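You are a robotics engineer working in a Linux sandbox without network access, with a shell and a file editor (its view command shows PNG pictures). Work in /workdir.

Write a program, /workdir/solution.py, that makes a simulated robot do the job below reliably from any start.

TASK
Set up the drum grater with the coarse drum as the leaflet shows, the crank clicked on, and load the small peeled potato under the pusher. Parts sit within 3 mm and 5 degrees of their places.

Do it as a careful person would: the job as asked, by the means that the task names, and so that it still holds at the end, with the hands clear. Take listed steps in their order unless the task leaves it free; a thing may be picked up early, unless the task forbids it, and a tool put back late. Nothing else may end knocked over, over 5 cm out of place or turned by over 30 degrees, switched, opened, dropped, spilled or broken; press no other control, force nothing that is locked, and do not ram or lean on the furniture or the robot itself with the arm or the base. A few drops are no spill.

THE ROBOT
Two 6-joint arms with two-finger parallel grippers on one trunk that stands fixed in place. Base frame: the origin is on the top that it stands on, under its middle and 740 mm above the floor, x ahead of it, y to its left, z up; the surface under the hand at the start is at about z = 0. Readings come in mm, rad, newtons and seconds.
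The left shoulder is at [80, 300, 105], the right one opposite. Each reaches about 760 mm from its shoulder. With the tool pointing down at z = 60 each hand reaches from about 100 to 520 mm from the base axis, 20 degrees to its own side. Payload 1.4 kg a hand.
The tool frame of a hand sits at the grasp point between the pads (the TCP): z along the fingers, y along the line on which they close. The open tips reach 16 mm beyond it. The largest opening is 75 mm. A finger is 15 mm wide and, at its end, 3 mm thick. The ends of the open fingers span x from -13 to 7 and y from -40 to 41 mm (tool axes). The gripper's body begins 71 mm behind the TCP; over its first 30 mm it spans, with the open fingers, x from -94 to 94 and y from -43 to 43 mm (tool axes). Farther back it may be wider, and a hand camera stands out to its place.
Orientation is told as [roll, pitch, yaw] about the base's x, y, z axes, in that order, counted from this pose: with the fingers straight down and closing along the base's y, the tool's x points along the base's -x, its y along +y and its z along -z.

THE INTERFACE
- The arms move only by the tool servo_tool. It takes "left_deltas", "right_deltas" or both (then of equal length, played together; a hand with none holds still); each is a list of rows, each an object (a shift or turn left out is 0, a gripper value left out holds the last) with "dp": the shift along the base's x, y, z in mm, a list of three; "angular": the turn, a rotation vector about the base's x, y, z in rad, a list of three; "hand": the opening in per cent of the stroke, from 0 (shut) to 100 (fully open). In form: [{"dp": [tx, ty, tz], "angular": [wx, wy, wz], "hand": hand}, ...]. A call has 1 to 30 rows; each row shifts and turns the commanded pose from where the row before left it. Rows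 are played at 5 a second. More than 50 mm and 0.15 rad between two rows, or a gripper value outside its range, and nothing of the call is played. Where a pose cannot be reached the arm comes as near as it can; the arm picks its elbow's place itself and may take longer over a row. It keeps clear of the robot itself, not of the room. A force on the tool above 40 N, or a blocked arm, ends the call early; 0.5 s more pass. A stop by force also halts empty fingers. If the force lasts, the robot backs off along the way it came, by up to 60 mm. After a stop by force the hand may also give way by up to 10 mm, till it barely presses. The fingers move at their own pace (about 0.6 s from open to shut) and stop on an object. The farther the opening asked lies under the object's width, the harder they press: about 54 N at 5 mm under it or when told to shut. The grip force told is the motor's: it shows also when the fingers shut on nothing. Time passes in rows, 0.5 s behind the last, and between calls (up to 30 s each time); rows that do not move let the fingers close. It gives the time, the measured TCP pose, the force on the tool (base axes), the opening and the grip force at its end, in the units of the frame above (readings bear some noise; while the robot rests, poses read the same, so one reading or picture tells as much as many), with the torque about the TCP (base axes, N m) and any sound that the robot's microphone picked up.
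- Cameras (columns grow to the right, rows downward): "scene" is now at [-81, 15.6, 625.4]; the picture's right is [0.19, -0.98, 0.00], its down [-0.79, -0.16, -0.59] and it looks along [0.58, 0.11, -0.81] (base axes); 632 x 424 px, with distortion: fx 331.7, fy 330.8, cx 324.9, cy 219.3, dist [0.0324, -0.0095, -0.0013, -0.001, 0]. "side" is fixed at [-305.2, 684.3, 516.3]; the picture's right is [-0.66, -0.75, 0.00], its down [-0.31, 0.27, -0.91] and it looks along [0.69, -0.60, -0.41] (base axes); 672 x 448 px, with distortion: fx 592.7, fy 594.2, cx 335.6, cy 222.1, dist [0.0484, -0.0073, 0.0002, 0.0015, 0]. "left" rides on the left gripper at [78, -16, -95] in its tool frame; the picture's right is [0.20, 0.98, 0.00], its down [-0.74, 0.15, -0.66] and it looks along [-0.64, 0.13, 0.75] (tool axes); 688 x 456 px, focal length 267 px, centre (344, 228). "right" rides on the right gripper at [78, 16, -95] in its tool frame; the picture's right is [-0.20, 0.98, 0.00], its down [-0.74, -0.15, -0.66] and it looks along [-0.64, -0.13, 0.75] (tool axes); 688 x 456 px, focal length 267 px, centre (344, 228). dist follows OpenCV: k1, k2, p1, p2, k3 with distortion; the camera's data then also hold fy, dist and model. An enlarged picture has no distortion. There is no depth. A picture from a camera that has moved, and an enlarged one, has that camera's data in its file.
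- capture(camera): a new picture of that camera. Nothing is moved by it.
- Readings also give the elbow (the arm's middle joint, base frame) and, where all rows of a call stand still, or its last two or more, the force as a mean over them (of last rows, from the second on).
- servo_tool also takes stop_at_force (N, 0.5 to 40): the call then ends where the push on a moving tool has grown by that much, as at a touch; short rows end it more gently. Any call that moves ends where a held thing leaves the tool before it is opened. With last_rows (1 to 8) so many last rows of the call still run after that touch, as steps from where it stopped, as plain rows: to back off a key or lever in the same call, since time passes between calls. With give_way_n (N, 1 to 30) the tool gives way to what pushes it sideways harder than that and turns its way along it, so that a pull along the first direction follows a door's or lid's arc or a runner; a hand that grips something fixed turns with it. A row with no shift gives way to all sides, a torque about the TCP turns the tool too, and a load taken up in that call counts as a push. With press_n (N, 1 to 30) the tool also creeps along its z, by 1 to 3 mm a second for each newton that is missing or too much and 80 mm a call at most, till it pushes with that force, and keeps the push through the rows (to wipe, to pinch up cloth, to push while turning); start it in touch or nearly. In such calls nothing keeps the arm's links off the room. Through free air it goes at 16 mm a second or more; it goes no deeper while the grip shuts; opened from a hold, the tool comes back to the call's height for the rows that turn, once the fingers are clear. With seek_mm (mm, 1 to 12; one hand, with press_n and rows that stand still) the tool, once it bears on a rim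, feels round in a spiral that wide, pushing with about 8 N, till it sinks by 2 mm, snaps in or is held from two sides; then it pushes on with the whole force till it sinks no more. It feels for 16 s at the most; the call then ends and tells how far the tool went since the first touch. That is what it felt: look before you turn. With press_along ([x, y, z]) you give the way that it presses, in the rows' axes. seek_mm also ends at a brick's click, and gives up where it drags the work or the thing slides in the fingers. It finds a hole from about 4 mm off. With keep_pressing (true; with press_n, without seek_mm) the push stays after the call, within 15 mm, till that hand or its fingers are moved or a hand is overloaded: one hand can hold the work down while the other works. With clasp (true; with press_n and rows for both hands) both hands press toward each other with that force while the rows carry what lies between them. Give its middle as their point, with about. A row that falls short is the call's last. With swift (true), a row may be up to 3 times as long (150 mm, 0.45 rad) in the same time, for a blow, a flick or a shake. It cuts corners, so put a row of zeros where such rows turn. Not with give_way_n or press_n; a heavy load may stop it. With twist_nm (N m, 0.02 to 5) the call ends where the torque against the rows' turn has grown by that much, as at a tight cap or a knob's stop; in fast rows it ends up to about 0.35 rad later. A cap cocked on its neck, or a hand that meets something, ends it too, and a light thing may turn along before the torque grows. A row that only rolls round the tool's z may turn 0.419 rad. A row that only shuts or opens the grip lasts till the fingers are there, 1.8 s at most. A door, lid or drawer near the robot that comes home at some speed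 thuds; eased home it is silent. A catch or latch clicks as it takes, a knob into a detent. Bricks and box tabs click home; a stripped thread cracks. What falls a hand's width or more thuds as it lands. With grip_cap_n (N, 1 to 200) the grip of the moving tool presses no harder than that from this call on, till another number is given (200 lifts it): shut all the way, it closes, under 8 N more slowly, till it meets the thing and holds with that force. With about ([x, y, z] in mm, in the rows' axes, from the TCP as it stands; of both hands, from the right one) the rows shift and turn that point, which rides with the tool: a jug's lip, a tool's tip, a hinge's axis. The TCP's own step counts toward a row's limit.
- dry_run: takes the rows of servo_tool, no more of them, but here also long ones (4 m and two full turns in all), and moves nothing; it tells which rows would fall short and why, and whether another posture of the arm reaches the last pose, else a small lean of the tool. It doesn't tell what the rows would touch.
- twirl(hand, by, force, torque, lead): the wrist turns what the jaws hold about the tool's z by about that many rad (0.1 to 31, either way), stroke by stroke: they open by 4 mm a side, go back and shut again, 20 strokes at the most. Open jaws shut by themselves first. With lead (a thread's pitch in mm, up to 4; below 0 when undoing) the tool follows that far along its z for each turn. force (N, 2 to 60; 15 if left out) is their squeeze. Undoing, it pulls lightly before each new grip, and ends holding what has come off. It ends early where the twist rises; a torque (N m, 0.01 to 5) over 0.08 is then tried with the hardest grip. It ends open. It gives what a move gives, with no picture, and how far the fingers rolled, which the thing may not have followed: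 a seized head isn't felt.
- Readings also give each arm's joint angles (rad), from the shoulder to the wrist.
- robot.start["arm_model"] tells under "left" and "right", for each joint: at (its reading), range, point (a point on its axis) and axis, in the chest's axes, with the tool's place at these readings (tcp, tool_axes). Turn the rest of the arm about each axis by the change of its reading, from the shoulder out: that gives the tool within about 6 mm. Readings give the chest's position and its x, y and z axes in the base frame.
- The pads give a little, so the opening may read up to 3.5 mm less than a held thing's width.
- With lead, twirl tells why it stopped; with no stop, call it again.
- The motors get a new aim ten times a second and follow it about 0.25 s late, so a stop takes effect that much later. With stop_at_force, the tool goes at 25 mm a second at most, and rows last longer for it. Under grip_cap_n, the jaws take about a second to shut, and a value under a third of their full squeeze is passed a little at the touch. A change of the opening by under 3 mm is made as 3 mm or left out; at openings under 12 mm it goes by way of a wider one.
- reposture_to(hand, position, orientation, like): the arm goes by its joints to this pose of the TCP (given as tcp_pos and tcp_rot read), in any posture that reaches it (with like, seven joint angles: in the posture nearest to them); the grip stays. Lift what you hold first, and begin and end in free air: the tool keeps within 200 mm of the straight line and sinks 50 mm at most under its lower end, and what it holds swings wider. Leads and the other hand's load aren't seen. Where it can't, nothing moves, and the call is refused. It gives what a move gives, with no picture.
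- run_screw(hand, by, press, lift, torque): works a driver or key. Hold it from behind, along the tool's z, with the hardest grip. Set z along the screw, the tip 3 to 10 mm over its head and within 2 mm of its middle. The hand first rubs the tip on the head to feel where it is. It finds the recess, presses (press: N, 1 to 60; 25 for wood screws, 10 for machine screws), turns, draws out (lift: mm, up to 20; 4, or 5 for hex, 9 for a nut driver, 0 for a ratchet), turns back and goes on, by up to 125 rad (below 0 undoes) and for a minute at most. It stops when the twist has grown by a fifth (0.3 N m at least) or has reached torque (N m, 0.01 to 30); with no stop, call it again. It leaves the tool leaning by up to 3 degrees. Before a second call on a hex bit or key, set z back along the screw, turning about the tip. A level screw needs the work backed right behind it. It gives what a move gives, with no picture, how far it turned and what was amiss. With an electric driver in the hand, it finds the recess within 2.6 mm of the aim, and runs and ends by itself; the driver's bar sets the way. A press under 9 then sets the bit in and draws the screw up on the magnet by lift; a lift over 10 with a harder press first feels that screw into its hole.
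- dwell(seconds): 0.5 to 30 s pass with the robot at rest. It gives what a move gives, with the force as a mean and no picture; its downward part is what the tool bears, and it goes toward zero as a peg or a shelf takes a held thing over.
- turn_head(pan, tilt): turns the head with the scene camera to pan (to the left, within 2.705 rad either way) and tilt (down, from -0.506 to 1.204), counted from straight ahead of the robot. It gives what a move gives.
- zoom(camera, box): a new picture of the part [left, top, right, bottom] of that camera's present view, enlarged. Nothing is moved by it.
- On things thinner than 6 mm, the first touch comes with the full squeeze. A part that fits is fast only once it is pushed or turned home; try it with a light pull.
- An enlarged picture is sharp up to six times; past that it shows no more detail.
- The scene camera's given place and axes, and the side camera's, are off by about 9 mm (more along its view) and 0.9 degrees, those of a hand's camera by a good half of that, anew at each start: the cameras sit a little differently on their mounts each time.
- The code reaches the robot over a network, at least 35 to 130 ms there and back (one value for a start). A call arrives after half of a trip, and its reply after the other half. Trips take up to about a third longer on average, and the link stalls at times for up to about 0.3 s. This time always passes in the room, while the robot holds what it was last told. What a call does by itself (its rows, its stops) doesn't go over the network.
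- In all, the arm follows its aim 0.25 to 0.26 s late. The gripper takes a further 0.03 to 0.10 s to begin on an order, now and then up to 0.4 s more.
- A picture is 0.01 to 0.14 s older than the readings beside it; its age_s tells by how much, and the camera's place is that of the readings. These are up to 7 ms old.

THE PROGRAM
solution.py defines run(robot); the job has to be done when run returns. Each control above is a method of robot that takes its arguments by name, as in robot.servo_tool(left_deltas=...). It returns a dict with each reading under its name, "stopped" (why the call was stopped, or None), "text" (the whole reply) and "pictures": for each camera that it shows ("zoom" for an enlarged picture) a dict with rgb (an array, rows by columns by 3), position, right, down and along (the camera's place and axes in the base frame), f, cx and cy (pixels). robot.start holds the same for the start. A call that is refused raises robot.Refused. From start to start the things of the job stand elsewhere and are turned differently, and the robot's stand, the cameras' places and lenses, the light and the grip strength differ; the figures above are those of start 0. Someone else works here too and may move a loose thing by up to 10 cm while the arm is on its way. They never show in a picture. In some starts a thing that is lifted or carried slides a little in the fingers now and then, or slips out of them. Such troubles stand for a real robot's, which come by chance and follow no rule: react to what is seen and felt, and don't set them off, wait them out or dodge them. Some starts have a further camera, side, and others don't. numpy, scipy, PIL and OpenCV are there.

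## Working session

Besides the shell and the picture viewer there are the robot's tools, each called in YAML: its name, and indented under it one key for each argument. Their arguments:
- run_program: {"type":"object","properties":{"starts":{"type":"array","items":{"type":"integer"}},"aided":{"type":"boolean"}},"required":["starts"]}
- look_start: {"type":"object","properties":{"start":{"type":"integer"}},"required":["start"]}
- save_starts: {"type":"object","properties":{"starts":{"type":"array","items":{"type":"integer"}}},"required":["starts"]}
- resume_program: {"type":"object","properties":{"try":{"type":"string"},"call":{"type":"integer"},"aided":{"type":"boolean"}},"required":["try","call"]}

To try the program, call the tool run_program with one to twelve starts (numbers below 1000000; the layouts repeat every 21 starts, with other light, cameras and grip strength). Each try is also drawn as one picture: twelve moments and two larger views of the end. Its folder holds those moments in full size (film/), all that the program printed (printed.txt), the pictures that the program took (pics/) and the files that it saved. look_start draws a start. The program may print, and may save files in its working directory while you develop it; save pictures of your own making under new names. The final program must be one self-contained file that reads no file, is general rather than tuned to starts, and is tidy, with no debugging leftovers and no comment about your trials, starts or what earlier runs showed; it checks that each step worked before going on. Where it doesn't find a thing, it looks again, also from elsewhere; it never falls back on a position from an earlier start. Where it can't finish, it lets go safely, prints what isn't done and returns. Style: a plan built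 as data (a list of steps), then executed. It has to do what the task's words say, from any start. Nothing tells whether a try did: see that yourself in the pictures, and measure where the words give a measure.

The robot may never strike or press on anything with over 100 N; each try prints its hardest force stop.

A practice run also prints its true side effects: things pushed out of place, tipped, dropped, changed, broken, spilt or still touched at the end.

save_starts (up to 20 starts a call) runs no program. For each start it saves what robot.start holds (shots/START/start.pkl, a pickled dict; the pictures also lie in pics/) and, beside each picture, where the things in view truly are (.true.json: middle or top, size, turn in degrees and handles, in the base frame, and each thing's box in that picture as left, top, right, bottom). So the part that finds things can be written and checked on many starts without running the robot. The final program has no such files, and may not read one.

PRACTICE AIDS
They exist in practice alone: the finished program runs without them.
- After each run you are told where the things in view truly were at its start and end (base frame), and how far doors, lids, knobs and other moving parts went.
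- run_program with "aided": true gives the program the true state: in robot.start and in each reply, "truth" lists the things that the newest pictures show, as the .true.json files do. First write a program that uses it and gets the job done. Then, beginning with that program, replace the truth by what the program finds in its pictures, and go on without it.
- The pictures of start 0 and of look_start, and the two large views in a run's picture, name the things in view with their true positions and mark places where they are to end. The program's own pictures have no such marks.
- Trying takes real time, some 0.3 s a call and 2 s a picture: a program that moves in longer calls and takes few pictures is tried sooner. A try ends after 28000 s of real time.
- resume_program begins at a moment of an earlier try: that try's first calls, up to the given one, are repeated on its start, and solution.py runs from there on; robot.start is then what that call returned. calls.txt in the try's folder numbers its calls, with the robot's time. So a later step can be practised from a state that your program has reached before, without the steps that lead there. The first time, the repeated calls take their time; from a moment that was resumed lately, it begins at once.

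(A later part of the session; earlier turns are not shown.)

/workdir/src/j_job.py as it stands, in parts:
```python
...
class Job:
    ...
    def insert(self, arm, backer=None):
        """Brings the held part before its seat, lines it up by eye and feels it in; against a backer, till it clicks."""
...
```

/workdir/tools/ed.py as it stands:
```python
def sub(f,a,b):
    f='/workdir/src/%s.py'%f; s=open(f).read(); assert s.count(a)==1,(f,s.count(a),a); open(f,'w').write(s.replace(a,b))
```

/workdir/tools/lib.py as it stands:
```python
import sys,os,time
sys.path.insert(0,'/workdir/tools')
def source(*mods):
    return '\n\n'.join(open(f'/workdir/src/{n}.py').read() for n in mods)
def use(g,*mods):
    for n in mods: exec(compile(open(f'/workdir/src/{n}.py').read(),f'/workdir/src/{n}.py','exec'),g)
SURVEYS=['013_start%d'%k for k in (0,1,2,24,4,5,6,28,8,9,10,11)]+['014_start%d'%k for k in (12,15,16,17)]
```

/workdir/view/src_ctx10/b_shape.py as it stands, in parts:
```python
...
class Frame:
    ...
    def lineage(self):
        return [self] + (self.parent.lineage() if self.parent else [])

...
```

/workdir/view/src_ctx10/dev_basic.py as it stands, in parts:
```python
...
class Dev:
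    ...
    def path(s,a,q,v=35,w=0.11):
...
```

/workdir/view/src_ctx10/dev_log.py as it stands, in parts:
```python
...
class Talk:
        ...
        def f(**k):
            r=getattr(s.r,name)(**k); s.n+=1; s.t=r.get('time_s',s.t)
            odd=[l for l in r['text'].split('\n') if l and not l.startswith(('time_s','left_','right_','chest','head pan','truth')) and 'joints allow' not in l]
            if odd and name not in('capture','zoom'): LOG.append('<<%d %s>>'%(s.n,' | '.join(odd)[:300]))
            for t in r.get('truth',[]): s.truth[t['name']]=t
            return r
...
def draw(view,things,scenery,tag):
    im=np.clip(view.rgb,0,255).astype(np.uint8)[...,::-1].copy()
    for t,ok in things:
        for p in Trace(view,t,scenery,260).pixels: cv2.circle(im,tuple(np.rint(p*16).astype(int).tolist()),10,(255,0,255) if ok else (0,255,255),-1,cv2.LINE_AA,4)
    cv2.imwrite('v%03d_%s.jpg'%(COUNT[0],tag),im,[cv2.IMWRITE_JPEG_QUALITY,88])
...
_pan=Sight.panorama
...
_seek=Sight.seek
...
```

```bash
cd /workdir; cat src/i_grasp.py src/e_fit.py
```

```text
# ----------------------------------------------------------------------------
# Choosing how to hold a part
# ----------------------------------------------------------------------------

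def round_pinches(point, axis, width, depths, step=30):
    return [(point, T[:3, :3] @ np.roll(axis, 1), width, depths) for T in spins(axis, step, 180)]


def skewed(point, across, width, axes, degrees):
    """Pinches that are some degrees off the faces; the part comes square as the fingers shut."""
    return [(point, rot(a * DEG * axis) @ across, width, (9.5,)) for axis in axes for a in (-degrees, degrees)]


# Where a part can be pinched: the point, the line of closing, the width, and how far toward the tips it lies.
PINCHES = {
    'base': [(at(45, 0, 66), X, 49.4, (-4,)), (at(45, 0, 66), Y, 47.4, (-4,))],
    'bowl': [(at(48, 0, 36), unit((1, 0, -0.14)), 2, (0,))],
    'housing': [(at(z=z), across, width, (-4, 3)) for z in (110, 125, 140) for across, width in ((X, 58), (Y, 54))]
    + [(at(x, 0, 62), Y, 63.4, (0,)) for x in (-22, 0, 22)],
    'pin': [(at(9), Y, 18, (4, 7, 9.5)), (at(6), Y, 18, (9.5,)), (at(52), Y, 7.1, (9.5,)), (at(60), Y, 7.1, (9.5,))],
    'drum': [(at(4), Y, 59, (1, 5)), (at(45), Y, 52.6, (3,))],
    'crank': round_pinches(KNOB, X, 21.8, (5, 9), 15) + [(at(20.7, 0, -26), X, 5.3, (7,))],
    'potato': [(at(), rot(a * DEG * X) @ Y, 42.5, (6, 8)) for a in (-14, -7, 0, 7, 14)],
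    'pusher': round_pinches(at(z=69), Z, 29.6, (0, 4), 15)
    + [(at(z=26), X, 49.2, (2,)), (at(z=26), Y, 45.4, (2,))],
}
# More such places, good only for getting a part out of a tight corner.
ODD_PINCHES = {
    'bowl': skewed(at(48, 0, 40), X, 5, [Y, Z], 15),
    'housing': [pinch for z, across, width in ((16, X, 54), (16, Y, 52), (112, Y, 58), (140, Y, 58), (140, X, 62))
                for pinch in skewed(at(z=z), across, width, [np.cross(across, Z), Z], 15)]
    + [pinch for x in (-30, 28) for pinch in skewed(at(x, 0, 62), Y, 66, [X, Z], 15)],
    'pin': [(at(x), Y, 7.1, (9.5, 11, 12.3)) for x in (26, 32, 44, 56, 68)]
    + [pinch for x, width in ((8, 21.5), (36, 11), (62, 11)) for a in (18, 36) for pinch in skewed(at(x), Y, width, [Z], a)],
    'drum': [(at(96), Y, 11.6, (7,))] + [pinch for x in (22, 68) for pinch in skewed(at(x), Y, 56, [Z], 15)],
    'crank': round_pinches(at(10), X, 22, (9,), 15) + round_pinches(KNOB + 8 * X, X, 21.8, (9,), 15)
    + [(at(12), X, 23.8, (9,)), (at(37, 0, -52), X, 37.9, (9,))] + [(at(20.7, 0, z), X, 5.3, (9,)) for z in (-20, -33)],
    'potato': round_pinches(at(), X, 43, (9,), 15),
    'pusher': round_pinches(at(z=56), Z, 17.6, (9,), 15) + [(at(z=12), X, 49.2, (9,)), (at(z=12), Y, 45.4, (9,))],
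}
# The directions that may point up when a part is set down.
STEADY = {'bowl': [Z], 'housing': [Z, X], 'pin': [Z], 'drum': [X], 'crank': [Y, -Y], 'potato': [Z],
          'pusher': [Z]}
SPARE = {'bowl': 26, 'base': 26, 'pin': 20, 'crank': 14}    # how much wider than the part the fingers open
# Where the fingertips push a part home, and their opening.
PUSHES = {'pin': (at(), 0), 'drum': (at(), 49), 'crank': (at(24), 0), 'housing': (at(z=156), 47), 'pusher': (at(z=74), 0)}
LIFT, STAND_OFF = 45.0, 18.0
HANDOVER, REGRASP = 3.0, 14.0    # what it costs to pass a part to the other hand, and to set it down on the way
# A hand's pose in a part's frame, with how far behind it the hand is well clear of the part.
Grip = collections.namedtuple('Grip', 'local point width opening back cost')


def hand_gap(side, opening, G, shape):
    """How clear a hand at G stays of a shape."""
    points = np.concatenate(hand_skin(side, opening))
    return min(shape.height_over(apply(G, points), 12).min(),
               hand_shape(side, opening).height_over(apply(inv(G), shape.skin(6)), 12).min())


@functools.lru_cache(maxsize=None)
def grips(name, side, with_odd=False):
    """The ways in which a hand can close on a part, as poses in the part's frame."""
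    shape, found = SHAPES[name], []
    for point, across, width, depths in PINCHES[name] + ODD_PINCHES.get(name, []) * with_odd:
        opening = int(min(STROKE, width + SPARE.get(name, 14 if with_odd else 20)))
        first = unit(np.cross(across, (0.6, 0.8, 0) if across[2] ** 2 > 0.5 else Z))
        for T, sign, depth in itertools.product(spins(across, 10), (1, -1), depths):
            G = frame(point, T[:3, :3] @ first, sign * across) @ pose(at(1.5 - 0.3 * depth, 0, -depth))
            if hand_gap(side, int(width + 3), G, shape) > -0.6 and all(
                    hand_gap(side, opening, G @ pose(-back * Z), shape) > 4 for back in (-3, 20, 40)):
                x, y, z = apply(inv(G), shape.skin(6)).T
                nearest = (z + np.maximum(0, -x - 4))[(x < 20) & (np.abs(y) < opening / 2 + 20)].min()
                found.append(Grip(G, point, width, opening, max(48, 34 - nearest), 0.1 * max(depth, 0)))
    return found


@functools.lru_cache(maxsize=None)
def pushes(name, side):
    """The ways in which the fingertips can bear on a part to push it home."""
    (point, opening), seat = PUSHES[name], SEATS[name]
    way, found = seat.way @ seat.local[:3, :3], []
    straight = frame(at(), way, Y)
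    rolls = spins(Z, {'crank': 15, 'housing': 90, 'pusher': 15}.get(name, 360))
    corners = Shape(*finger_solids(opening)).corners
    for roll, ahead, aside in itertools.product(rolls, range(-30, 61, 10), range(-45, 46, 15) if opening == 0 else [0]):
        G = straight @ roll @ turn(-ahead * DEG * Y) @ turn(aside * DEG * X)
        placed = apply(G, corners)
        leading = placed[placed @ way > (placed @ way).max() - 0.5]
        G = shifted(G, point - (leading.min(0) + leading.max(0)) / 2)
        if all(hand_gap(side, opening, shifted(G, -back * way), SHAPES[name]) > 0.6 * back for back in (2, 8)):
            found.append(Grip(G, point, opening, opening, 40, 5 * (1 - G[:3, 2] @ way)))
    return found


def prospects(arm, name, ways, poses, travel, obstacles, strict=1.0):
    """The cost of each way to hold a part at each of its poses, where it also has to travel straight.

    Poses of the hand at which something has just gone wrong cost more.
    """
    batch = 4000 // len(ways) + 1
    if len(poses) > batch:
        return np.vstack([prospects(arm, name, ways, poses[k:k + batch], travel, obstacles, strict)
                          for k in range(0, len(poses), batch)])
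    H = poses[:, None] @ np.array([way.local for way in ways])
    stops = np.array([H, H @ np.array([pose(-way.back * Z) for way in ways]), shifted(H, travel)])
    q, room = inverse(arm.side, stops)
    room = room.min(0)
    lever = poses[:, None, :3, :3] @ np.array([SHAPES[name].centre - way.point for way in ways])[..., None]
    twist = WEIGHTS[name] * np.abs((np.cross(lever[..., 0], Z) * H[..., :3, 1]).sum(-1))
    cost = np.where(room > 0.07 * strict, 0.15 / np.maximum(room, 0.01) + twist / 40, np.inf)
    cost += np.array([way.cost for way in ways])
    failures = sum(np.linalg.norm((H - T) * [60, 60, 60, 1], axis=(-2, -1)) < 45 for T in arm.tried)
    cost += np.where(failures < 3, 5 * failures, np.inf)
    others, shy = [o for o in obstacles if o.name != arm.side + ' foot'], strict * arm.shy
    for opening, width in {(way.opening, way.width) for way in ways}:
        alike = np.array([(way.opening, way.width) == (opening, width) for way in ways])
        fingers, rest = hand_skin(arm.side, int(opening))
        fingers, shut = fingers + Z, finger_skin(int(width)) + Z
        for k, points, least in ((0, rest, 6), (0, fingers, 1.5), (0, shut, 1.5), (0, None, 8), (1, rest, 6),
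                                 (1, fingers, 3), (1, None, 8), (2, rest, 6), (2, None, 8)):
            open_ = np.isfinite(cost) & alike
            if not open_.any():
                break
            if points is None:
                links = link_centres(arm.side, q[k][open_])
                own = own_clearance(apply(stops[k][open_], np.vstack([fingers, rest])), links) - shy
                clear = np.minimum(clearance(links[:, 1:], others, shy + BERTH, LINK_RADII[1:]), own)
            else:
                clear = clearance(apply(stops[k][open_], points), obstacles, shy)
            tight = 1 / np.maximum(clear, 0.1)
            price = 0.8 * max(least, 3) * tight + (points is rest and not k) * (13 * tight) ** 2
            cost[open_] += np.where(clear > least * strict, price, np.inf)
    return cost


def goals(name, parent_pose):
    """The poses at which a part may be let go on its seat, their costs, and the way back from them."""
    seat = SEATS[name]
    way = parent_pose[:3, :3] @ seat.way
    T = shifted(parent_pose @ seat.local, -seat.short * way)
    back = -(seat.clear - seat.short + STAND_OFF) * way
    if name == 'crank':
        angles = np.arange(-110, 111, 10) * DEG
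        return np.array([T @ turn(a * X) for a in angles]), np.abs(angles), back
    return variants(name, T), np.zeros(len(variants(name, T))), back


def rest_poses(name, spots):
    """The poses in which a part can be set down at these spots, each with some of its variants."""
    return np.array([variants(name, resting(SHAPES[name], up, spot, yaw * DEG))[::3] for spot in spots
                     for up in STEADY[name] for yaw in range(0, 360, 360 if name in ('bowl', 'potato') else 20)])


class Itinerary:
    """How a part can get to its seat: in one hand, from hand to hand, or set down on the way.

    obstacles holds what each arm has to keep clear of, and spots() gives the free places on the table.
    """

    def __init__(self, thing, parent_pose, obstacles, spots, strict):
        self.thing, self.name, self.obstacles, self.spots, self.strict = thing, thing.name, obstacles, spots, strict
        self.goals, self.other = goals(thing.name, parent_pose), dict(itertools.permutations(obstacles))
        self.ways = {arm: grips(thing.name, arm.side) for arm in obstacles}
        self.last = {arm: self.direct(arm, self.ways[arm], strict) for arm in obstacles}

    def costs(self, arm, ways, poses):
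        return prospects(arm, self.name, ways, poses, LIFT * Z, self.obstacles[arm], self.strict)

    def direct(self, arm, ways, strict):
        """The cost of seating the part from each grip; more where the hand's camera would not see the seat."""
        (ends, extra, back), seat = self.goals, SEATS[self.name]
        cameras = np.array([way.local for way in ways]) @ camera_mount(arm.side)
        x, y, z = apply(inv(cameras), [seat.lead + 20 * seat.way @ seat.local[:3, :3]])[:, 0].T
        cost = prospects(arm, self.name, ways, ends, back, self.obstacles[arm], strict) + extra[:, None]
        return cost.min(0) + 3 * ((np.abs(x) > 1.15 * z) | (np.abs(y) > 0.75 * z))

    def offers(self):
        """For each arm, postures in which it can hold a part out, and their costs."""
        turns, found = Rotation.random(450, random_state=1).as_matrix(), {}
        poses = np.array([pose(spot, R) for spot in itertools.product((230, 310, 390), (-130, 0, 130), (210, 310))
                          for R in turns])
        for arm, obstacles in self.obstacles.items():
            q, room = inverse(arm.side, poses)
            cost = 0.15 / np.maximum(room, 0.01) + poses[:, 2, 3] / 300
            best = np.argsort(cost)[:700]
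            best = best[(room[best] > 0.2) & (Space(arm, obstacles).clearance(q[best]) > 36)]
            found[arm] = q[best], cost[best]
        return found

    def takes(self, taker, grip):
        """The grips that a hand can add to the other's, and their costs from there on."""
        turns, last, found = variants(self.name, np.eye(4)), self.last[taker], []
        giver = hand_shape(OTHER[taker.side], grip.opening)
        turns = turns[::len(turns) // 13 + 1]
        for k in np.argsort(last)[:min(50, np.isfinite(last).sum())]:
            way = self.ways[taker][k]
            points = np.vstack([*hand_skin(taker.side, way.opening), finger_skin(way.opening)[::2]])
            poses = inv(grip.local) @ turns @ way.local
            poses = np.array([poses, poses @ pose(-25 * Z), shifted(poses, 25 * Z)])
            apart = giver.height_over(apply(poses, points).reshape(-1, 3), 30).reshape(3, len(turns), -1).min((0, 2))
            found += [(last[k] + 30 / mm, way._replace(local=T @ way.local, point=apply(T, way.point)))
                      for T, mm in zip(turns, apart) if mm > 9]
        return sorted(found, key=lambda take: take[0])[:120]

    def handover(self, giver, grip):
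        """The cost of passing the part on from this grip, the giver's posture for it, and the taker's grip."""
        taker, best = self.other[giver], (np.inf, None, None)
        takes = self.takes(taker, grip)
        if not takes or not len(self.offers[giver][0]):
            return best
        postures, price = self.offers[giver]
        poses = forward(giver.side, postures) @ inv(grip.local)
        room = inverse(taker.side, poses[:, None] @ np.array([way.local for _, way in takes]))[1]
        sums = HANDOVER + price[:, None] + [cost for cost, _ in takes]
        rough = np.where(room > 0.15, sums + 0.15 / np.maximum(room, 0.01), np.inf)
        for i in np.argsort(rough.min(1))[:40]:
            k = rough[i].argmin()
            if rough[i, k] + 1.5 >= best[0]:
                break
            there = [t for t in self.obstacles[taker] if t not in (giver.hand, giver.links)]
            there += giver.ghost(postures[i], grip.width)
            if clearance(apply(poses[i], self.thing.shape.skin(14)), there[:-2], 0) > 30:
                cost = sums[i, k] + prospects(taker, self.name, [takes[k][1]], poses[i, None], at(), there)[0, 0]
                best = min(best, (cost, postures[i], takes[k][1]), key=lambda choice: choice[0])
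        return best

    def rests(self):
        """Poses in which the part can be set down, and the cost from each on, with one more such stop at most."""
        rests, onward = rest_poses(self.name, self.spots()), self.last
        between = {arm: self.costs(arm, ways, rests.reshape(-1, 4, 4)).reshape(*rests.shape[:2], -1)
                   for arm, ways in self.ways.items()}
        for _ in range(2):
            after = np.min([(cost + onward[arm]).min((1, 2)) for arm, cost in between.items()], 0) + REGRASP
            onward = {arm: np.minimum(self.last[arm], (cost + after[:, None, None]).min((0, 1)))
                      for arm, cost in between.items()}
        return rests.reshape(-1, 4, 4), np.repeat(after, rests.shape[1])

    def by_table(self, arm, ways):
        """The cost of going on by the table from each grip, and the pose at which the part is set down."""
        poses, after = self.rests
        cost = self.costs(arm, ways, poses) + after[:, None]
        return cost.min(0), poses[cost.argmin(0)]

    def first_grip(self):
        """The cost of the best way, its first arm and grip, and the part's pose turned to suit that grip."""
        starts = variants(self.name, self.thing.T)
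        first = {arm: self.costs(arm, ways, starts) for arm, ways in self.ways.items()}
        onward = {arm: last.copy() for arm, last in self.last.items()}

        def least(arm):
            return (first[arm] + onward[arm]).min()

        for arm in first:
            for k in np.argsort(first[arm].min(0))[:24]:
                if first[arm][:, k].min() + HANDOVER + 4 + self.last[self.other[arm]].min() < min(map(least, first)):
                    onward[arm][k] = min(onward[arm][k], self.handover(arm, self.ways[arm][k])[0])
        if min(map(least, first)) > 2 * REGRASP and any(np.isfinite(cost).any() for cost in first.values()):
            onward = {arm: np.minimum(onward[arm], self.by_table(arm, self.ways[arm])[0]) for arm in first}
        arm = min(first, key=least)
        start, k = np.unravel_index((first[arm] + onward[arm]).argmin(), first[arm].shape)
        LOG.append(np.round((first[arm].min(), first[arm][start, k], onward[arm][k], self.last[arm][k]), 1))  # DEV
        return least(arm), arm, self.ways[arm][k], starts[start]

    def next_leg(self, arm, grip):
        """The cost of the best way on for a held part, its kind, and the giver's posture and taker's grip or the pose."""
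        best = self.direct(arm, [grip], 0.3)[0], 'seat'
        if best[0] > HANDOVER + 4 + self.last[self.other[arm]].min():
            cost, *meeting = self.handover(arm, grip)
            best = min(best, (cost, 'pass', *meeting), key=lambda leg: leg[0])
        if best[0] > 2 * REGRASP:
            costs, poses = self.by_table(arm, [grip])
            best = min(best, (costs[0], 'rest', poses[0]), key=lambda leg: leg[0])
        LOG.append('%s %.1f' % best[1::-1])  # DEV
        return best
def slack(mm, degrees):
    """How far a pose may be off: standard deviations along and about three axes."""
    return np.diag(np.concatenate([np.broadcast_to(mm, 3), np.broadcast_to(degrees, 3) * DEG]))


def level_slack(mm, degrees):
    return slack((mm, mm, 0), (0, 0, degrees))


def match_template(maps, layers, pixels, weights, low, span):
    """Sums the maps under a set of points for every shift from low to low + span."""
    total = np.zeros(span[::-1], np.float32)
    height, width = maps[0].shape
    for layer, (x, y), weight in zip(layers, (np.rint(pixels).astype(int) + low).tolist(), weights):
        x0, y0, x1, y1 = max(x, 0), max(y, 0), min(x + span[0], width), min(y + span[1], height)
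        if x0 < x1 and y0 < y1:
            total[y0 - y:y1 - y, x0 - x:x1 - x] += weight * maps[layer][y0:y1, x0:x1]
    return total


def template(trace, shrink):
    """Points to match for a trace: (index in the trace, layer, offset in pixels, weight)."""
    index = np.arange(len(trace))
    direction = np.arctan2(trace.normal[:, 1], trace.normal[:, 0]) / math.pi * DIRECTIONS
    tinted = index[trace.outline & (trace.colour != COLOURS.index('steel'))][::2]
    return (np.concatenate([index, tinted]),
            np.concatenate([np.rint(direction).astype(int) % DIRECTIONS, DIRECTIONS + trace.colour[tinted]]),
            np.concatenate([0 * trace.normal, -(1.5 + shrink) * trace.normal[tinted]]),
            np.concatenate([np.full(len(index), 1 / len(index)), np.full(len(tinted), 0.4 / max(len(tinted), 1))]))


class Fit:
    """Moves frames, each within its slack, till the things' lines lie on the pictures' edges."""

    def __init__(self, slacks, scenery):
        self.scenery, self.free, count = scenery, {}, 0
        for f, S in slacks.items():
            S = S[:, np.abs(S).sum(0) > 0]
            self.free[f] = f.local, S, slice(count, count + S.shape[1])
            count += S.shape[1]
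        self.u, self.information = np.zeros(count), np.eye(count)
        self.pairs, self.support = [], {}

    def set(self, u):
        self.u = u
        for f, (start, S, part) in self.free.items():
            f.local = nudged(start, S @ u[part])

    def motion(self, points, thing, observer):
        """How points on a thing move against an observer, by the unknowns."""
        out = np.zeros((len(points), 3, len(self.u)))
        for sign, lineage in ((1, thing.lineage()), (-1, observer.lineage())):
            for f in lineage:
                if f in self.free:
                    _, S, part = self.free[f]
                    R = f.parent.T[:3, :3] if f.parent else np.eye(3)
                    swing = np.cross((R @ S[3:]).T, (points - f.T[:3, 3])[:, None])
                    out[:, :, part] += sign * (R @ S[:3] + swing.transpose(0, 2, 1))
        return out

    def flow(self, trace):
        """How a trace's pixels move by the unknowns."""
        camera = trace.view.camera
        points = apply(trace.thing.T, trace.own)
        local = apply(inv(camera.T), points)
        moves = camera.T[:3, :3].T @ self.motion(points, trace.thing, camera)
        return trace.scale[:, None, None] * (moves[:, :2] - (local[:, :2] / local[:, 2:])[..., None] * moves[:, 2:])

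    def doubt(self, thing, observer, own_points):
        """The standard deviation, in mm, of the worst known of these points of a thing."""
        moves = self.motion(apply(thing.T, own_points), thing, observer)
        return math.sqrt(np.linalg.eigvalsh(moves @ np.linalg.inv(self.information) @ moves.transpose(0, 2, 1)).max())

    def scan(self, trace, most=3):
        """The best few coarse matches of a trace within what is still unknown."""
        root = np.linalg.cholesky(np.linalg.inv(self.information))
        flow = self.flow(trace) @ root
        drift = flow.mean(0)
        spread = drift @ drift.T + np.eye(2)
        to_shift = drift.T @ np.linalg.inv(spread)
        bend = ((flow - drift) @ (np.eye(len(self.u)) - to_shift @ drift)).reshape(-1, len(self.u))
        _, size, modes = np.linalg.svd(bend, full_matrices=False)
        size, modes = size[:4] / math.sqrt(len(trace)), modes[:4]
        window = np.minimum(3 * np.sqrt(np.diag(spread)), 260)
        if window.max() < 5 and size[0] < 1.5:
            return [self.u]
        shrink = int(np.clip(max(window.max() / 28, size[0] / 2.5), 1, max(1, np.ptp(trace.pixels, axis=0).max() / 36)))
        step = 1.3 * shrink / np.maximum(size, 1e-3)
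        while np.prod(2 * np.floor(2.6 / step) + 1) > 140:
            step *= 1.15
        reach = np.ceil(window / shrink).astype(int)
        shifts = shrink * np.stack(np.meshgrid(*(np.arange(-r, r + 1) for r in reach)), -1)
        far = np.einsum('...i,ij,...j', shifts, np.linalg.inv(spread), shifts)
        index, layers, offsets, weights = template(trace, shrink)
        found = []
        for amounts in itertools.product(*(np.arange(-(2.6 // s), 2.6 // s + 1) * s for s in step)):
            if np.linalg.norm(amounts) < 3:
                v = modes.T @ amounts
                pixels = ((trace.pixels + flow @ v)[index] + offsets + 0.5) / shrink - 0.5
                score = match_template(trace.view.search_maps(shrink), layers, pixels, weights, -reach, 2 * reach + 1)
                score = score - 0.008 * (far + v @ v)
                for _ in range(2):
                    at = np.unravel_index(score.argmax(), score.shape)
                    found.append((score[at], v + to_shift @ shifts[at]))
                    score = np.where(np.abs(shifts - shifts[at]).max(-1) < 3 * shrink, -1, score)
        chosen = []
        for _, v in sorted(found, key=lambda item: -item[0]):
            if all(np.sqrt(((flow @ (v - w)) ** 2).sum(1).mean()) > 2.5 * shrink for w in chosen):
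                chosen.append(v)
                if len(chosen) == most:
                    break
        return [self.u + root @ v for v in chosen]

    def polish(self, pairs, mean, information, spreads, count=300):
        """Settles on the nearest edges; gives the information after it and each pair's support.

        Each match has two more unknowns of its own: the thing may show a little swollen or scaled.
        """
        known, size = len(self.u), len(self.u) + 2 * len(pairs)
        prior, support = np.eye(size), dict.fromkeys(pairs, 0.0)
        prior[:known, :known] = information
        for spread in spreads:
            terms = []
            for k, (view, thing) in enumerate(pairs):
                trace = Trace(view, thing, self.scenery, count)
                if len(trace) >= 8:
                    trace.find_edges(int(2.5 * spread + 2))
                    rough = ROUGHNESS.get(thing.name, 0.1) * trace.scale
                    rows = np.zeros((len(trace), size))
                    rows[:, :known] = np.einsum('ni,nij->nj', trace.normal, self.flow(trace))
                    rows[:, known + 2 * k] = trace.outline * np.hypot(0.3, rough)
                    rows[:, known + 2 * k + 1] = 0.003 * (trace.normal * (trace.pixels - trace.pixels.mean(0))).sum(1)
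                    terms.append((trace, rows, rough, min(1, 40 / len(trace)) / (0.3 ** 2 + rough ** 2)))
            step, away = np.zeros(size), np.append(mean - self.u, np.zeros(size - known))
            for width in spread * np.array([1, 1, 1, 0.8, 0.8, 0.65, 0.65]):
                total, pull = prior.copy(), prior @ (away - step)
                for trace, rows, rough, worth in terms:
                    miss, sure = trace.weigh(rows @ step, np.maximum(width, rough)[:, None])
                    weighted = rows.T * (sure * worth / max(1, width))
                    total += weighted @ rows
                    pull += weighted @ miss
                step = step + np.linalg.solve(total, pull)
            self.set(self.u + step[:known])
            for trace, rows, rough, _ in terms:
                miss = (trace.offsets - (rows @ step)[:, None]) / np.maximum(0.9, 0.2 * trace.scale + rough)[:, None]
                support[trace.view, trace.thing] = float((trace.good * np.exp(-0.5 * miss ** 2)).max(1).mean())
        return np.linalg.inv(np.linalg.inv(total)[:known, :known]), support

    def lock(self, view, thing, needed=0.3):
        """Finds a thing in a view, and keeps the match if enough of its lines are there."""
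        trace = Trace(view, thing, self.scenery, 110)
        if len(trace) < 14:
            return False
        mean, results = self.u, []
        for start in self.scan(trace):
            self.set(start)
            information, support = self.polish([(view, thing)], mean, self.information, (4, 2, 1.2), 200)
            off = self.u - mean
            results.append((support[view, thing] - 0.004 * off @ self.information @ off, self.u, information))
        score, u, information = max(results, key=lambda result: result[0])
        self.support[view, thing] = score
        self.set(u if score >= needed else mean)
        if score >= needed:
            self.information = information
            self.pairs.append((view, thing))
        return score >= needed

    def finish(self):
        """Settles all matches together."""
        count = len(self.u)
        self.information, support = self.polish(self.pairs, np.zeros(count), np.eye(count), (1.6, 1.0), 500)
        self.support.update(support)


def match(slacks, scenery, views, things, around):
    """Fits frames to views of things, and of those around them; in another order if the first leaves doubt.

    slacks holds one or more choices of slack for each frame; a later one is tried where an earlier one fails.
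    Gives the best fit, and the pairs of a view and a thing that it should have matched.
    """
    def rank(thing, level):
        return level > 0 and thing not in things, -thing.shape.radius

    shares = {}
    for view, thing in itertools.product(views, [*things, *around]):
        trace = Trace(view, thing, scenery, 110)
        if len(trace) >= 14 and (len(trace) > 0.3 * trace.unhidden or trace.share > 0.2):
            shares[view, thing] = math.sqrt(trace.share) * (1 if thing in things else 0.3)
    wanted, results = [pair for pair in shares if pair[1] in things], []
    ranked = sorted(views, key=lambda view: -sum(shares.get((view, thing), 0) for thing in things))
    for level, choice in enumerate(slacks):
        for first in ranked:
            order = sorted(ranked, key=lambda view: view is not first)
            fit = Fit(choice, scenery)
            for pair in itertools.product(order, sorted([*things, *around], key=lambda t: rank(t, level))):
                if pair in shares:
                    fit.lock(*pair, 0.45 if pair not in wanted else 0.22 if pair[1].name in ROUGHNESS else 0.33)
            fit.finish()
            worth = sum(fit.support[pair] * shares[pair] for pair in fit.pairs) - 0.003 * fit.u @ fit.u - 0.05 * level
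            least = min([fit.support.get(pair, 0) for pair in wanted], default=1) * (fit.u @ fit.u < 45)
            results.append((worth, least, fit.u, fit))
            fit.set(0 * fit.u)
            if least > 0.58:
                break
        _, least, u, fit = max(results, key=lambda result: result[0])
        if least > 0.45:
            break
    fit.set(u)
    return fit, wanted
```

```bash
cd /workdir; python - <<'E'
import sys; sys.path.insert(0,'tools')
from ed import sub
sub('dev_log',"for f in [*frames,*scenery] for g in f.lineage()]))","for f in [*frames,*scenery,*(v.camera for v in views)] for g in f.lineage()]))")
sub('dev_log',"v=_pan(self,camera,size); LAST.append(v) if camera is not self.head else None","v=_pan(self,camera,size); SEEK[0]=v if camera is not self.head else None")
sub('dev_log',"_seek(self,camera); COUNT[0]+=1; draw(LAST.pop(),","COUNT[0]+=1; _seek(self,camera); draw(SEEK[0],")
sub('dev_log',"LAST=[None]\n","LAST=[None]; SEEK=[None]\n")
E
grep -n "CYCLE" runs/034_start1/log.txt | cut -c1-150; grep -n "no place" runs/034_start1/log.txt | head -2
```

```text
34:[126 170s 351r] CYCLE pusher 0 tries 1 ok 46s
72:[215 305s 565r] CYCLE pusher 1 tries 1 ok 130s
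108:[291 436s 785r] CYCLE pusher 2 tries 1 ok 123s
129:[342 511s 896r] CYCLE drum 0 tries 1 ok 39s
145:[381 569s 986r] CYCLE drum 1 tries 1 ok 51s
161:[416 619s 1057r] CYCLE drum 2 tries 1 ok 44s
186:[478 698s 1174r] CYCLE housing 0 tries 1 ok 48s
217:[553 817s 1365r] CYCLE housing 1 tries 1 ok 113s
249:[630 937s 1561r] CYCLE housing 2 tries 1 ok 115s
312:[704 975s 1681r] CYCLE crank 0 tries 6 FAILED 38s
373:[776 1004s 1785r] CYCLE pusher 0 tries 6 FAILED 29s
434:[848 1033s 1892r] CYCLE pin 0 tries 6 FAILED 29s
495:[920 1083s 2132r] CYCLE drum 0 tries 6 FAILED 50s
505:[932 1088s 2149r] CYCLE housing 0 tries 1 ok 5s
538:[996 1105s 2295r] CYCLE housing 1 tries 6 FAILED 7s
555:[1042 1190s 2355r] CYCLE bowl 0 tries 1 ok 85s
572:[1078 1237s 2430r] CYCLE bowl 1 tries 1 ok 41s
588:[1115 1284s 2504r] CYCLE bowl 2 tries 1 ok 42s
608:[1167 1354s 2611r] CYCLE potato 0 tries 1 ok 44s
626:[1210 1414s 2689r] CYCLE potato 1 tries 1 ok 54s
643:[1243 1470s 2760r] CYCLE potato 2 tries 1 ok 49s
663:[1290 1529s 2839r] CYCLE bowl 0 tries 1 ok 30s
680:[1327 1577s 2908r] CYCLE bowl 1 tries 1 ok 42s
696:[1359 1620s 2965r] CYCLE bowl 2 tries 1 ok 37s
718:[1414 1710s 3090r] CYCLE potato 0 tries 1 ok 62s
734:[1453 1766s 3155r] CYCLE potato 1 tries 1 ok 51s
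751:[1494 1823s 3227r] CYCLE potato 2 tries 1 ok 50s
251:  [630 937s 1561r] TROUBLE there is no place to set the housing down
261:  [644 949s 1593r] TROUBLE there is no place to set the housing down
```

```bash
cd /workdir; cat src/c_parts.py
```

```text
# ----------------------------------------------------------------------------
# The things of the job, and the robot's own body
# ----------------------------------------------------------------------------

def at(x=0.0, y=0.0, z=0.0):
    return np.array([x, y, z], float)


def drum_shape(colour):
    return Shape(lathe(colour, [(0, 29.5), (8.1, 29.5)], X).mark(circle(at(), 23.8, X), -X),
                 lathe('steel', [(8.1, 26.3), (74, 26.3)], X),
                 lathe(colour, [(74, 26.8), (80.2, 26.8), (83.7, 23.8)], X),
                 lathe(colour, [(83.7, 5.8), (104, 5.8), (107, 4)], X, corners=24))


def with_pin_holes(solid, x, y, z):
    for sign in (1, -1):
        solid.mark(circle(at(x, sign * y, z), 4.1, Y, 16), sign * Y)
    return solid


def hopper():
    solid = block('cream', (-29, 29), (-27, 27), (62, 156)).mark(oblong(at(z=156), 52, 48), Z)
    for sign in (1, -1):
        solid.mark(np.array([at(29 * sign, y, z) for y, z in ((24, 62), (24, 156), (-24, 156), (-24, 62))]), sign * X)
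    return solid


def plate_shape():
    plate = block('black', (-35.7, 34), (-99.4, 99.4), (0, 0.7), 8.8)
    for x, y in itertools.product((-20.8, 19.2), (-96.2, -49.8, 49.8, 96.2)):
        plate.mark(circle(at(x, y, 0.7), 3, Z, 12), Z)
    return Shape(plate, lathe('black', [(0, 42), (64, 42)], corners=12, lines=False))


def leaflet_shape():
    """A card that leans back on a stand, its foot on the y axis."""
    up, out = at(0.451, 0, 0.893), at(-0.893, 0, 0.451)

    def outline(low, high, right, left):
        return np.array([low * up + left * Y, low * up + right * Y, high * up + right * Y, high * up + left * Y])

    card = Solid('cream', [outline(2, 305, -210, 210) - out, outline(2, 305, -210, 210)])
    for panel in ((11, 275, -201, 201), (100, 188, -201, 0), (100, 188, 0, 201)):
        card.mark(outline(*panel), out)
    return Shape(card, Solid('cream', [oblong(at(100), 190, 416), oblong(at(154, 0, 266), 30, 416)], False))


SHAPES = {
    'base': Shape(
        block('green', (-95, 95), (-58, 58), (0, 13.8), 24.6),
        lathe('green', [(13.8, 41.1), (17.6, 41.1)], origin=at(-36)),
        block('green', (20.3, 69.7), (-23.7, 23.7), (13.8, 80), 4),
        with_pin_holes(Solid('green', [oblong(at(45, 0, z), 36 - c, 34 - c)
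                                       for z, c in ((80, 0), (99.8, 0), (104, 5.8))]), 45, 17, 92)),
    'housing': Shape(
        with_pin_holes(block('cream', (-25, 25), (-24, 24), (0, 33.1)), 0, 24, 12.1),
        lathe('cream', [(-42.2, 31.7), (40.1, 31.7)], X, at(z=62))
        .mark(circle(at(-42.2, 0, 62), 27.6, X), -X).mark(circle(at(40.1, 0, 62), 6.6, X, 16), X),
        hopper()),
    'pin': Shape(
        lathe('red', [(0, 9), (17.4, 9)], X, corners=24),
        lathe('steel', [(17.4, 3.55), (72.3, 3.55), (74, 2)], X, corners=24)),
    'drum': drum_shape('red'),
    'fine drum': drum_shape('yellow'),
    'crank': Shape(
        lathe('green', [(0, 11), (23.8, 11)], X, corners=24).mark(circle(at(), 7.85, X, 24), -X),
        block('green', (18.1, 23.4), (-7.2, 7.2), (-57.3, -5)),
        lathe('red', [(24, 7.4), (26.2, 9.8), (28.4, 10.9), (53, 10.9), (54.6, 10.4),
                      (55.6, 9.5), (56, 8.4)], X, at(z=-52), 24)),
    'pusher': Shape(
        block('green', (-24.6, 24.6), (-22.7, 22.7), (0, 47), 3),
        block('green', (-29, 29), (-27, 27), (47, 50.4), 5),
        lathe('green', [(50.4, 8.8), (60.6, 8.8)], corners=24),
        lathe('green', [(60.6, 8.8), (64.5, 14.8), (74, 14.8)], corners=24)),
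    'bowl': Bowl('steel', [(0, 36), (10, 41.9), (21, 46.2), (47, 49.8)]),
    'potato': Shape(lathe('potato', [(-21.6 * math.cos(a), 21.6 * math.sin(a)) for a in np.linspace(0.2, 2.94, 11)],
                          X, corners=20)),
    'board': Shape(block('wood', (-125, 125), (-115, 115), (0, 10), 10)),
    'leaflet': leaflet_shape(),
    'plate': plate_shape(),
}

# The wooden cradles on which parts are laid out, in the level frame under the part's near end.
CRADLES = {'pin': Shape(block('wood', (21, 61), (-15, 15), (10, 26))),
           'drum': Shape(block('wood', (24, 72), (-31, 31), (10, 27)))}

# What a thing rests on: its own directions that can point up, the usual ones first.
RESTS = {
    'board': [[Z]], 'leaflet': [[Z]], 'base': [[Z]],
    'housing': [[Z], [X, Y, -Y], [-X, -Z]],
    'drum': [[Z], [X]], 'fine drum': [[Z]],
    'pusher': [[Z], [X, Y, -Z]],
    'bowl': [[Z]],
    'crank': [[Y, -Y], [at(0.93, 0, 0.36), at(-0.86, 0, -0.51)]],
    'pin': [[at(0.34, 0, 0.94), at(-0.1, 0, 1)], [X]],
    'potato': [[Z]],
}
KNOB = at(44, 0, -52)
ROUGHNESS = {'potato': 1.0, 'leaflet': 0.7}    # mm, where a shape is known less well than usual
ROUND = {'bowl': Z, 'drum': X, 'fine drum': X, 'pin': X, 'potato': X}

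WEIGHTS = {'base': 0.0, 'bowl': 0.6, 'housing': 1.5, 'pin': 0.2, 'drum': 0.9, 'crank': 0.3, 'potato': 0.45, 'pusher': 0.6}


# Where a part ends on another and the way it goes there; how far from home it is clear of the other,
# first touches it, and is let go; its point that touches first; the hardest push at the entry and after it (N);
# and its play across the way.
Seat = collections.namedtuple('Seat', 'on local way clear touch short lead nudge push play')
SEATS = {
    'bowl': Seat('base', pose(at(-36, 0, 13.8)), -Z, 8, 4, 1.5, at(), 2, 2, 2.5),
    'housing': Seat('base', pose(at(45, 0, 80)), -Z, 24, 24, 0, at(), 7, 12, 0.7),
    'pin': Seat('housing', pose(at(0, -41.4, 12.1), rot(math.pi / 2 * Z)), Y, 57, 57, 18, at(74), 3.5, 6, 0.5),
    'drum': Seat('housing', pose(at(-50.3, 0, 61.4)), X, 99, 76, 12, at(84), 3.5, 6, 0.6),
    'crank': Seat('housing', pose(at(41, 0, 61.6)), -X, 16, 16, 0, at(), 4, 28, 0.6),
    'potato': Seat('housing', pose(at(0, 0, 109)), -Z, 70, 66, 64, at(), 2, 2, 3),
    'pusher': Seat('housing', pose(at(0, 0, 129.5)), -Z, 27, 27, 5, at(), 3, 3, 1),
}


def spins(axis, step, span=360):
    return np.array([turn(a * DEG * axis) for a in range(0, span, step)])


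# Turns that leave a part as it is; the potato is kept as level as it lay, so that the pusher comes down fully.
TURNS = {'bowl': spins(Z, 15), 'pin': spins(X, 10), 'drum': spins(X, 10), 'pusher': spins(Z, 180), 'potato': spins(Z, 15)}


def variants(name, T):
    return T @ TURNS.get(name, np.eye(4)[None])


@functools.lru_cache(maxsize=None)
def leanings(name):
    """More directions of a part that can point up, where it leans on something else."""
    known, found = [unit(up) for ups in RESTS[name] for up in ups], []
    directions = unit(np.random.default_rng(1).normal(size=(600, 3)))
    while name in ('bowl', 'pin', 'drum', 'crank', 'pusher'):
        alike = np.concatenate([variants(name, np.eye(4))[:, :3, :3] @ up for up in known + found])
        nearest = (directions @ alike.T).max(1)
        if nearest.min() > math.cos(22 * DEG):
            break
        found.append(directions[nearest.argmin()])
    return found


def on_seat(thing):
    return thing.name in SEATS and thing.parent is not None and thing.parent.name == SEATS[thing.name].on


def miss(thing):
    """How far a part is from its seat along its way, and across it; the crank's hub tells the one, its knob the other."""
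    seat = SEATS[thing.name]
    points = [at(), KNOB] if thing.name == 'crank' else [thing.shape.centre] * 2
    first, second = apply(seat.local, points) - apply(thing.local, points)
    return first @ seat.way, np.linalg.norm(np.cross(second, seat.way))


def in_line(thing):
    """The pose nearest to a part's own that lies squarely on the way to its seat."""
    seat = SEATS[thing.name]
    R = seat.local[:3, :3].T @ thing.local[:3, :3]
    axis = X if thing.name == 'crank' else ROUND.get(thing.name)
    if axis is None:
        home = min(variants(thing.name, seat.local), key=lambda T: gap(T, thing.local)[1])
    else:
        home = seat.local @ pose(R=rot(np.cross(R @ axis, axis)) @ R)
        home[:3, :3] = Rotation.from_matrix(home[:3, :3]).as_matrix()
    return shifted(home, -miss(thing)[0] * seat.way)


def resting(shape, up, spot, yaw):
    """The pose of a shape that stands with this direction up and its middle over a spot."""
    R = rot(yaw * Z) @ frame((0, 0, 0), up, Y if abs(up[1]) < 0.5 else X)[:3, :3].T
    return pose(spot - R @ shape.centre * [1, 1, 0] - (shape.corners @ R[2]).min() * Z, R)


# Sections through a finger: z, back and front along x, inner and outer face beyond the gap.
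FINGER = ((-61, -62, 7.3, 4, 25), (-50, -63, 7.3, 3.2, 22.5), (-29.5, -43.3, 7.2, 1.9, 14.2),
          (-13.5, -28.7, 7.1, 0.9, 7.5), (-3.5, -19.8, 7.1, 0.3, 5.6), (8.5, -8.6, 7, 0, 3.6),
          (13.7, -3.5, 6.9, 0, 2.6))


def span(a, b):
    return min(a, b), max(a, b)


def camera_mount(side):
    m = -SIDE[side]
    return frame((77.5, 16 * m, -95.5), (-0.643, -0.133 * m, 0.7543), (-0.7385, -0.1532 * m, -0.6566))


@functools.lru_cache(maxsize=400)
def finger_solids(opening):
    solids = []
    for sign in (1, -1):
        rings = []
        for z, back, front, inner, outer in FINGER:
            low, high = span(sign * (opening / 2 + inner), sign * (opening / 2 + outer))
            rings.append([(front, high, z), (back, high, z), (back, low, z), (front, low, z)])
        solids += [Solid('black', rings[k:k + 2], k > 1, slice(1, 2 if k == 5 else 0)) for k in range(6)]
    return solids


@functools.lru_cache(maxsize=400)
def hand_shape(side, opening):
    m, half = -SIDE[side], opening / 2
    boxes = [((-50, 12), span(m * (-half - 24), m * (33 - half)), (-76, -60)),
             ((-90, -35), span(m * (half + 24), m * (half - 33)), (-76, -58)),
             ((-94, 6), (-45, 45), (-92, -71)),
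             ((-94, -70), (-16, 16), (-122, -92)),
             ((79, 104), span(m * 2, m * 34), (-124, -96)),
             ((-15, 79), span(m * 2, m * 20), (-130, -112))]
    return Shape(*finger_solids(opening), *(block('black', *box, lines=False) for box in boxes),
                 lathe('black', [(-175, 31), (-92, 31)], origin=at(-TOOL_ASIDE), corners=8, lines=False))


@functools.lru_cache(maxsize=400)
def hand_skin(side, opening):
    """Points on the fingers, and on the rest of the hand."""
    solids = hand_shape(side, opening).solids
    return Shape(*solids[:12]).skin(13), Shape(*solids[12:]).skin(22)


@functools.lru_cache(maxsize=400)
def finger_skin(opening):
    """Close points on the front halves of the fingers."""
    solids = finger_solids(opening)
    return Shape(*solids[2:6], *solids[8:]).skin(5)


LINK_RADII = np.array([52, 40, 38, 42, 56, 46, 36, 36, 38, 48, 46, 42, 40.0])


def link_centres(side, q):
    (shoulder, elbow, wrist, end), axes, _ = chain(side, q)
    ahead = unit(wrist - elbow)
    bracket = elbow + 60 * (math.cos(FOREARM_BEND) * np.cross(ahead, axes[1]) - math.sin(FOREARM_BEND) * ahead)
    upper = [shoulder + t * (elbow - shoulder) for t in (0, 0.27, 0.5, 0.73, 1)]
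    fore = [bracket + t * (wrist - bracket) for t in (0.1, 0.35, 0.55, 0.77, 1)]
    return np.stack(upper + fore + [end, end + 50 * axes[4], end + 85 * axes[4]], -2)


TRUNK = Frame('trunk', shape=Balls(np.array([at(-80 * t, 0, 30 + 600 * t) for t in np.linspace(0, 1, 16)]),
                                   np.array([70, 65] + [45] * 12 + [65, 75.0])))
# The room round each arm's foot that the robot keeps its hands out of.
FEET = [Frame(side + ' foot', pose(column(side) * [1, 1, 0]), Shape(block('black', (-42, 42), (-100, 100), (0, 60))))
        for side in SIDE]
```

```bash
cd /workdir; sed -n 218,262p runs/034_start1/log.txt | cut -c1-220; cat tools/t22.py | head -50; cat tools/t8.py | head -40
```

```text
. <<554 heard: thud>>
[554 820s 1370r] DROPPED housing [337. -85. 244.]
[555 822s 1371r] take_stock
  . boa70 boa78 bas67 fin61 bow81 pot79 cra58 pin50 pus75 dru73 alike 12:0
  [568 833s 1414r] survey 74 missing [] bas[239,-125,52] fin[360,67,39] bow[356,196,34] pot[173,69,22] cra[244,-433,21] pin[227,-311,30] pus[121,20,28] dru[432,-87,28] hou[403,-282,41]
[568 833s 1414r] TRUTH housing [403.0, -282.0, 41.0] 90 seen [ 403. -282.   41.] up [-0. -1. -0.] 0.81
. [ 3.1  3.6 14.7  inf]
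[568 833s 1417r] pick right housing grip([  0.   0. 125.] w58 back69)
  . alike 15:10
  [573 864s 1440r] look 75 s:hou80 r:boa86,bas74,hou94 | hou 2.8/0.3
  . (1.1) (1.3) (1.9) (1.7) (1.2) (0.4) alike 14:1
  [581 869s 1447r] look 76 s:hou80 r:boa87,bas74,hou93 | hou 1.0/0.2
  . (1.7) (1.7) (1.3) (0.6) (0.6) alike 15:8
  [588 876s 1456r] look 77 s:hou82 r:boa85,bas61,hou90 | hou 0.7/0.3
  . opening 57.6 alike 15:11
  [592 881s 1464r] look 78 s:hou80 r:boa84,bas60,hou89 | hou 0.2/0.2
. pass 14.8
[592 881s 1466r] hand_over right  grip([-22.   0.  62.] w63 back54)
  . alike 16:1
  [596 891s 1484r] look 79 s:hou56 r:hou74 | hou 0.1/0.3
  . alike 36:3
  [604 906s 1506r] look 80 s:hou50 r:hou73 l:hou58 | hou 4.3/0.4
  . (3.0 F2) (2.3 F1) (1.1) (0.7) (0.8) (0.7) (1.1) alike 25:1
  [614 913s 1521r] look 81 s:hou52 r:hou75 l:hou60 | hou 3.5/0.5
  . (1.7) (1.4) (0.9) (1.0) (0.7) alike 9:2
  [622 920s 1533r] look 82 s: r:hou73 l:hou61 | hou 0.7/0.2
  . opening 61.8
  [623 922s 1536r] let_go right left hand
  . alike 9:3
  [630 937s 1561r] look 83 s:hou71 l:hou60 | hou 0.4/0.2
. seat 5.9
[630 937s 1561r] CYCLE housing 2 tries 1 ok 115s
[630 937s 1561r] set_aside left
  [630 937s 1561r] TROUBLE there is no place to set the housing down
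[630 937s 1561r] take_stock
  [630 937s 1561r] withdraw left
    . opening 61.8
  . alike 10:5
  [634 949s 1581r] look 84 l:hou68 | hou 3.6/5.2
  . boa82 boa77 bas66 fin61 bow80 pot78 cra57 pin55 pus74 dru73
  [644 949s 1593r] survey 85 missing [] bas[239,-125,52] fin[360,67,39] bow[356,196,34] pot[173,69,22] cra[244,-433,21] pin[227,-311,30] pus[121,20,28] dru[432,-87,28] hou[222,525,287]
[644 949s 1593r] TRUTH crank [246.0, -431.0, 21.0] 90 seen [ 244. -433.   21.] up [-0.01  1.   -0.01] 0.57
[644 949s 1593r] set_aside left
  [644 949s 1593r] TROUBLE there is no place to set the housing down
[644 949s 1593r] take_stock
from t8 import *
def state(run,n):
    st=pickle.load(open('/workdir/runs/%s/state%03d.pkl'%(run,n),'rb'))
    th=[Frame(k,T,SHAPES[k]) for k,T,p in st['things']]
    return th,[TRUNK]+[Frame(s+' plate',pose(column(s)*[1,1,0]),SHAPES['plate']) for s in SIDE]+[Frame('cradle',T,CRADLES[k]) for k,T in st['cradles'].items()]
if __name__=='__main__':
  name=sys.argv[1]
  for arg in sys.argv[2:]:
    run,n=arg.split(':'); th,fixed=state(run,int(n)); get=lambda k:[t for t in th if t.name==k][0]; thing=get(name)
    obs={s:[t for t in th if t is not thing]+fixed for s in ARMS}
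    print(arg,np.round(thing.centre),'x',np.round(thing.T[:3,0],2),'z',np.round(thing.T[:3,2],2),'low %.1f'%apply(thing.T,thing.shape.corners)[:,2].min(),'base',np.round(get('base').T[:3,3]))
    for arm in ARMS:
        ways=grips(name,arm.side); out=[]
        for strict in (1,0.6,0.2):
            c=prospects(arm,name,ways,variants(name,thing.T),LIFT*Z,obs[arm],strict); out.append('%d/%.1f'%(np.isfinite(c).sum(),c.min()))
        free=prospects(arm,name,ways,variants(name,thing.T),LIFT*Z,[TRUNK],0.2)
        each={o.name:int(np.isfinite(prospects(arm,name,ways,variants(name,thing.T),LIFT*Z,[o],0.2)).sum()) for o in obs[arm]}
        print('  ',arm.side,len(ways),out,'free',np.isfinite(free).sum(),{k:v for k,v in each.items() if v<np.isfinite(free).sum()})
from lib import *
import pickle
use(globals(),'a_geom','b_shape','c_parts','d_view','e_fit','f_space','g_arm','h_sight','i_grasp')
def world(n):
    th=[Frame(k,T,SHAPES[k]) for k,T in pickle.load(open('/workdir/view/things_%s.pkl'%n,'rb'))]
    fixed=[TRUNK]+FEET
    return th,fixed
def describe(side,H):
    q,room=inverse(side,H)
    return 'p%s z%s x%s room %.2f'%(np.round(H[:3,3]),np.round(H[:3,2],1),np.round(H[:3,0],1),room)
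def mkarm(s):
    T=forward(s,np.array([-1.65,-0.1,1.55,1.3,0,0])*(-SIDE[s],1,1,1,1,1))
    return Arm(s,{s+'_tcp_pos':T[:3,3],s+'_tcp_rot':Rotation.from_matrix(T[:3,:3]@TOOL_DOWN).as_euler('xyz'),s+'_opening':40,s+'_ft_force':(0,0,0)})
ARMS=[mkarm(s) for s in SIDE]
def cradles(th):
    return [Frame('cradle',pose(t.T[:3,3]*(1,1,0),rot(yaw_of(t.T)*Z)),CRADLES[t.name]) for t in th if t.name in CRADLES]
if __name__=='__main__':
  for n,bx in itertools.product(sys.argv[1].split(','),map(float,sys.argv[2:])):
    th,fixed=world(n); get=lambda k:[t for t in th if t.name==k][0]
    fixed+=cradles(th)
    y=np.mean([t.T[1,3] for t in th if t.name=='board'])
    get('base').local=pose((bx,y,0),rot(-Z*math.pi/2)); short=[]
    for name,seat in SEATS.items():
        if not any(t.name==name for t in th): continue
        thing=get(name); P=get(seat.on).T; t0=time.time(); line=''
        if name not in os.environ.get('P',name): thing.local=P@seat.local; continue
        spot=at(*thing.centre[:2],np.round(apply(thing.T,thing.shape.corners)[:,2].min(),-1))
        for leg in range(3):
            obs={s:[t for t in th if t is not thing]+fixed for s in ARMS}
            for strict in (1,0.6,0.2):
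                it=Itinerary(thing,P,obs,lambda:[spot,at(120,150),at(120,-150)],strict)
                cost,arm,g,start=it.first_grip()
                if np.isfinite(cost): break
            else: short.append(name+' NONE'); break
            short.append(('%s '%name[:3] if leg==0 else '>')+arm.side[0]+'%.1f'%LOG[-1][1]+('!' if strict<1 else ''))
            line+=' %s %s w%d %s cost %s'%(arm.side,np.round(g.point),g.width,describe(arm.side,start@g.local),np.round(LOG[-1],1))
            c,kind,*d=it.next_leg(arm,g)
            if kind=='pass':
                H=forward(arm.side,d[0]); T=H@inv(g.local)
                line+='\n        offer '+describe(arm.side,H); arm=it.other[arm]; g=d[1]
```

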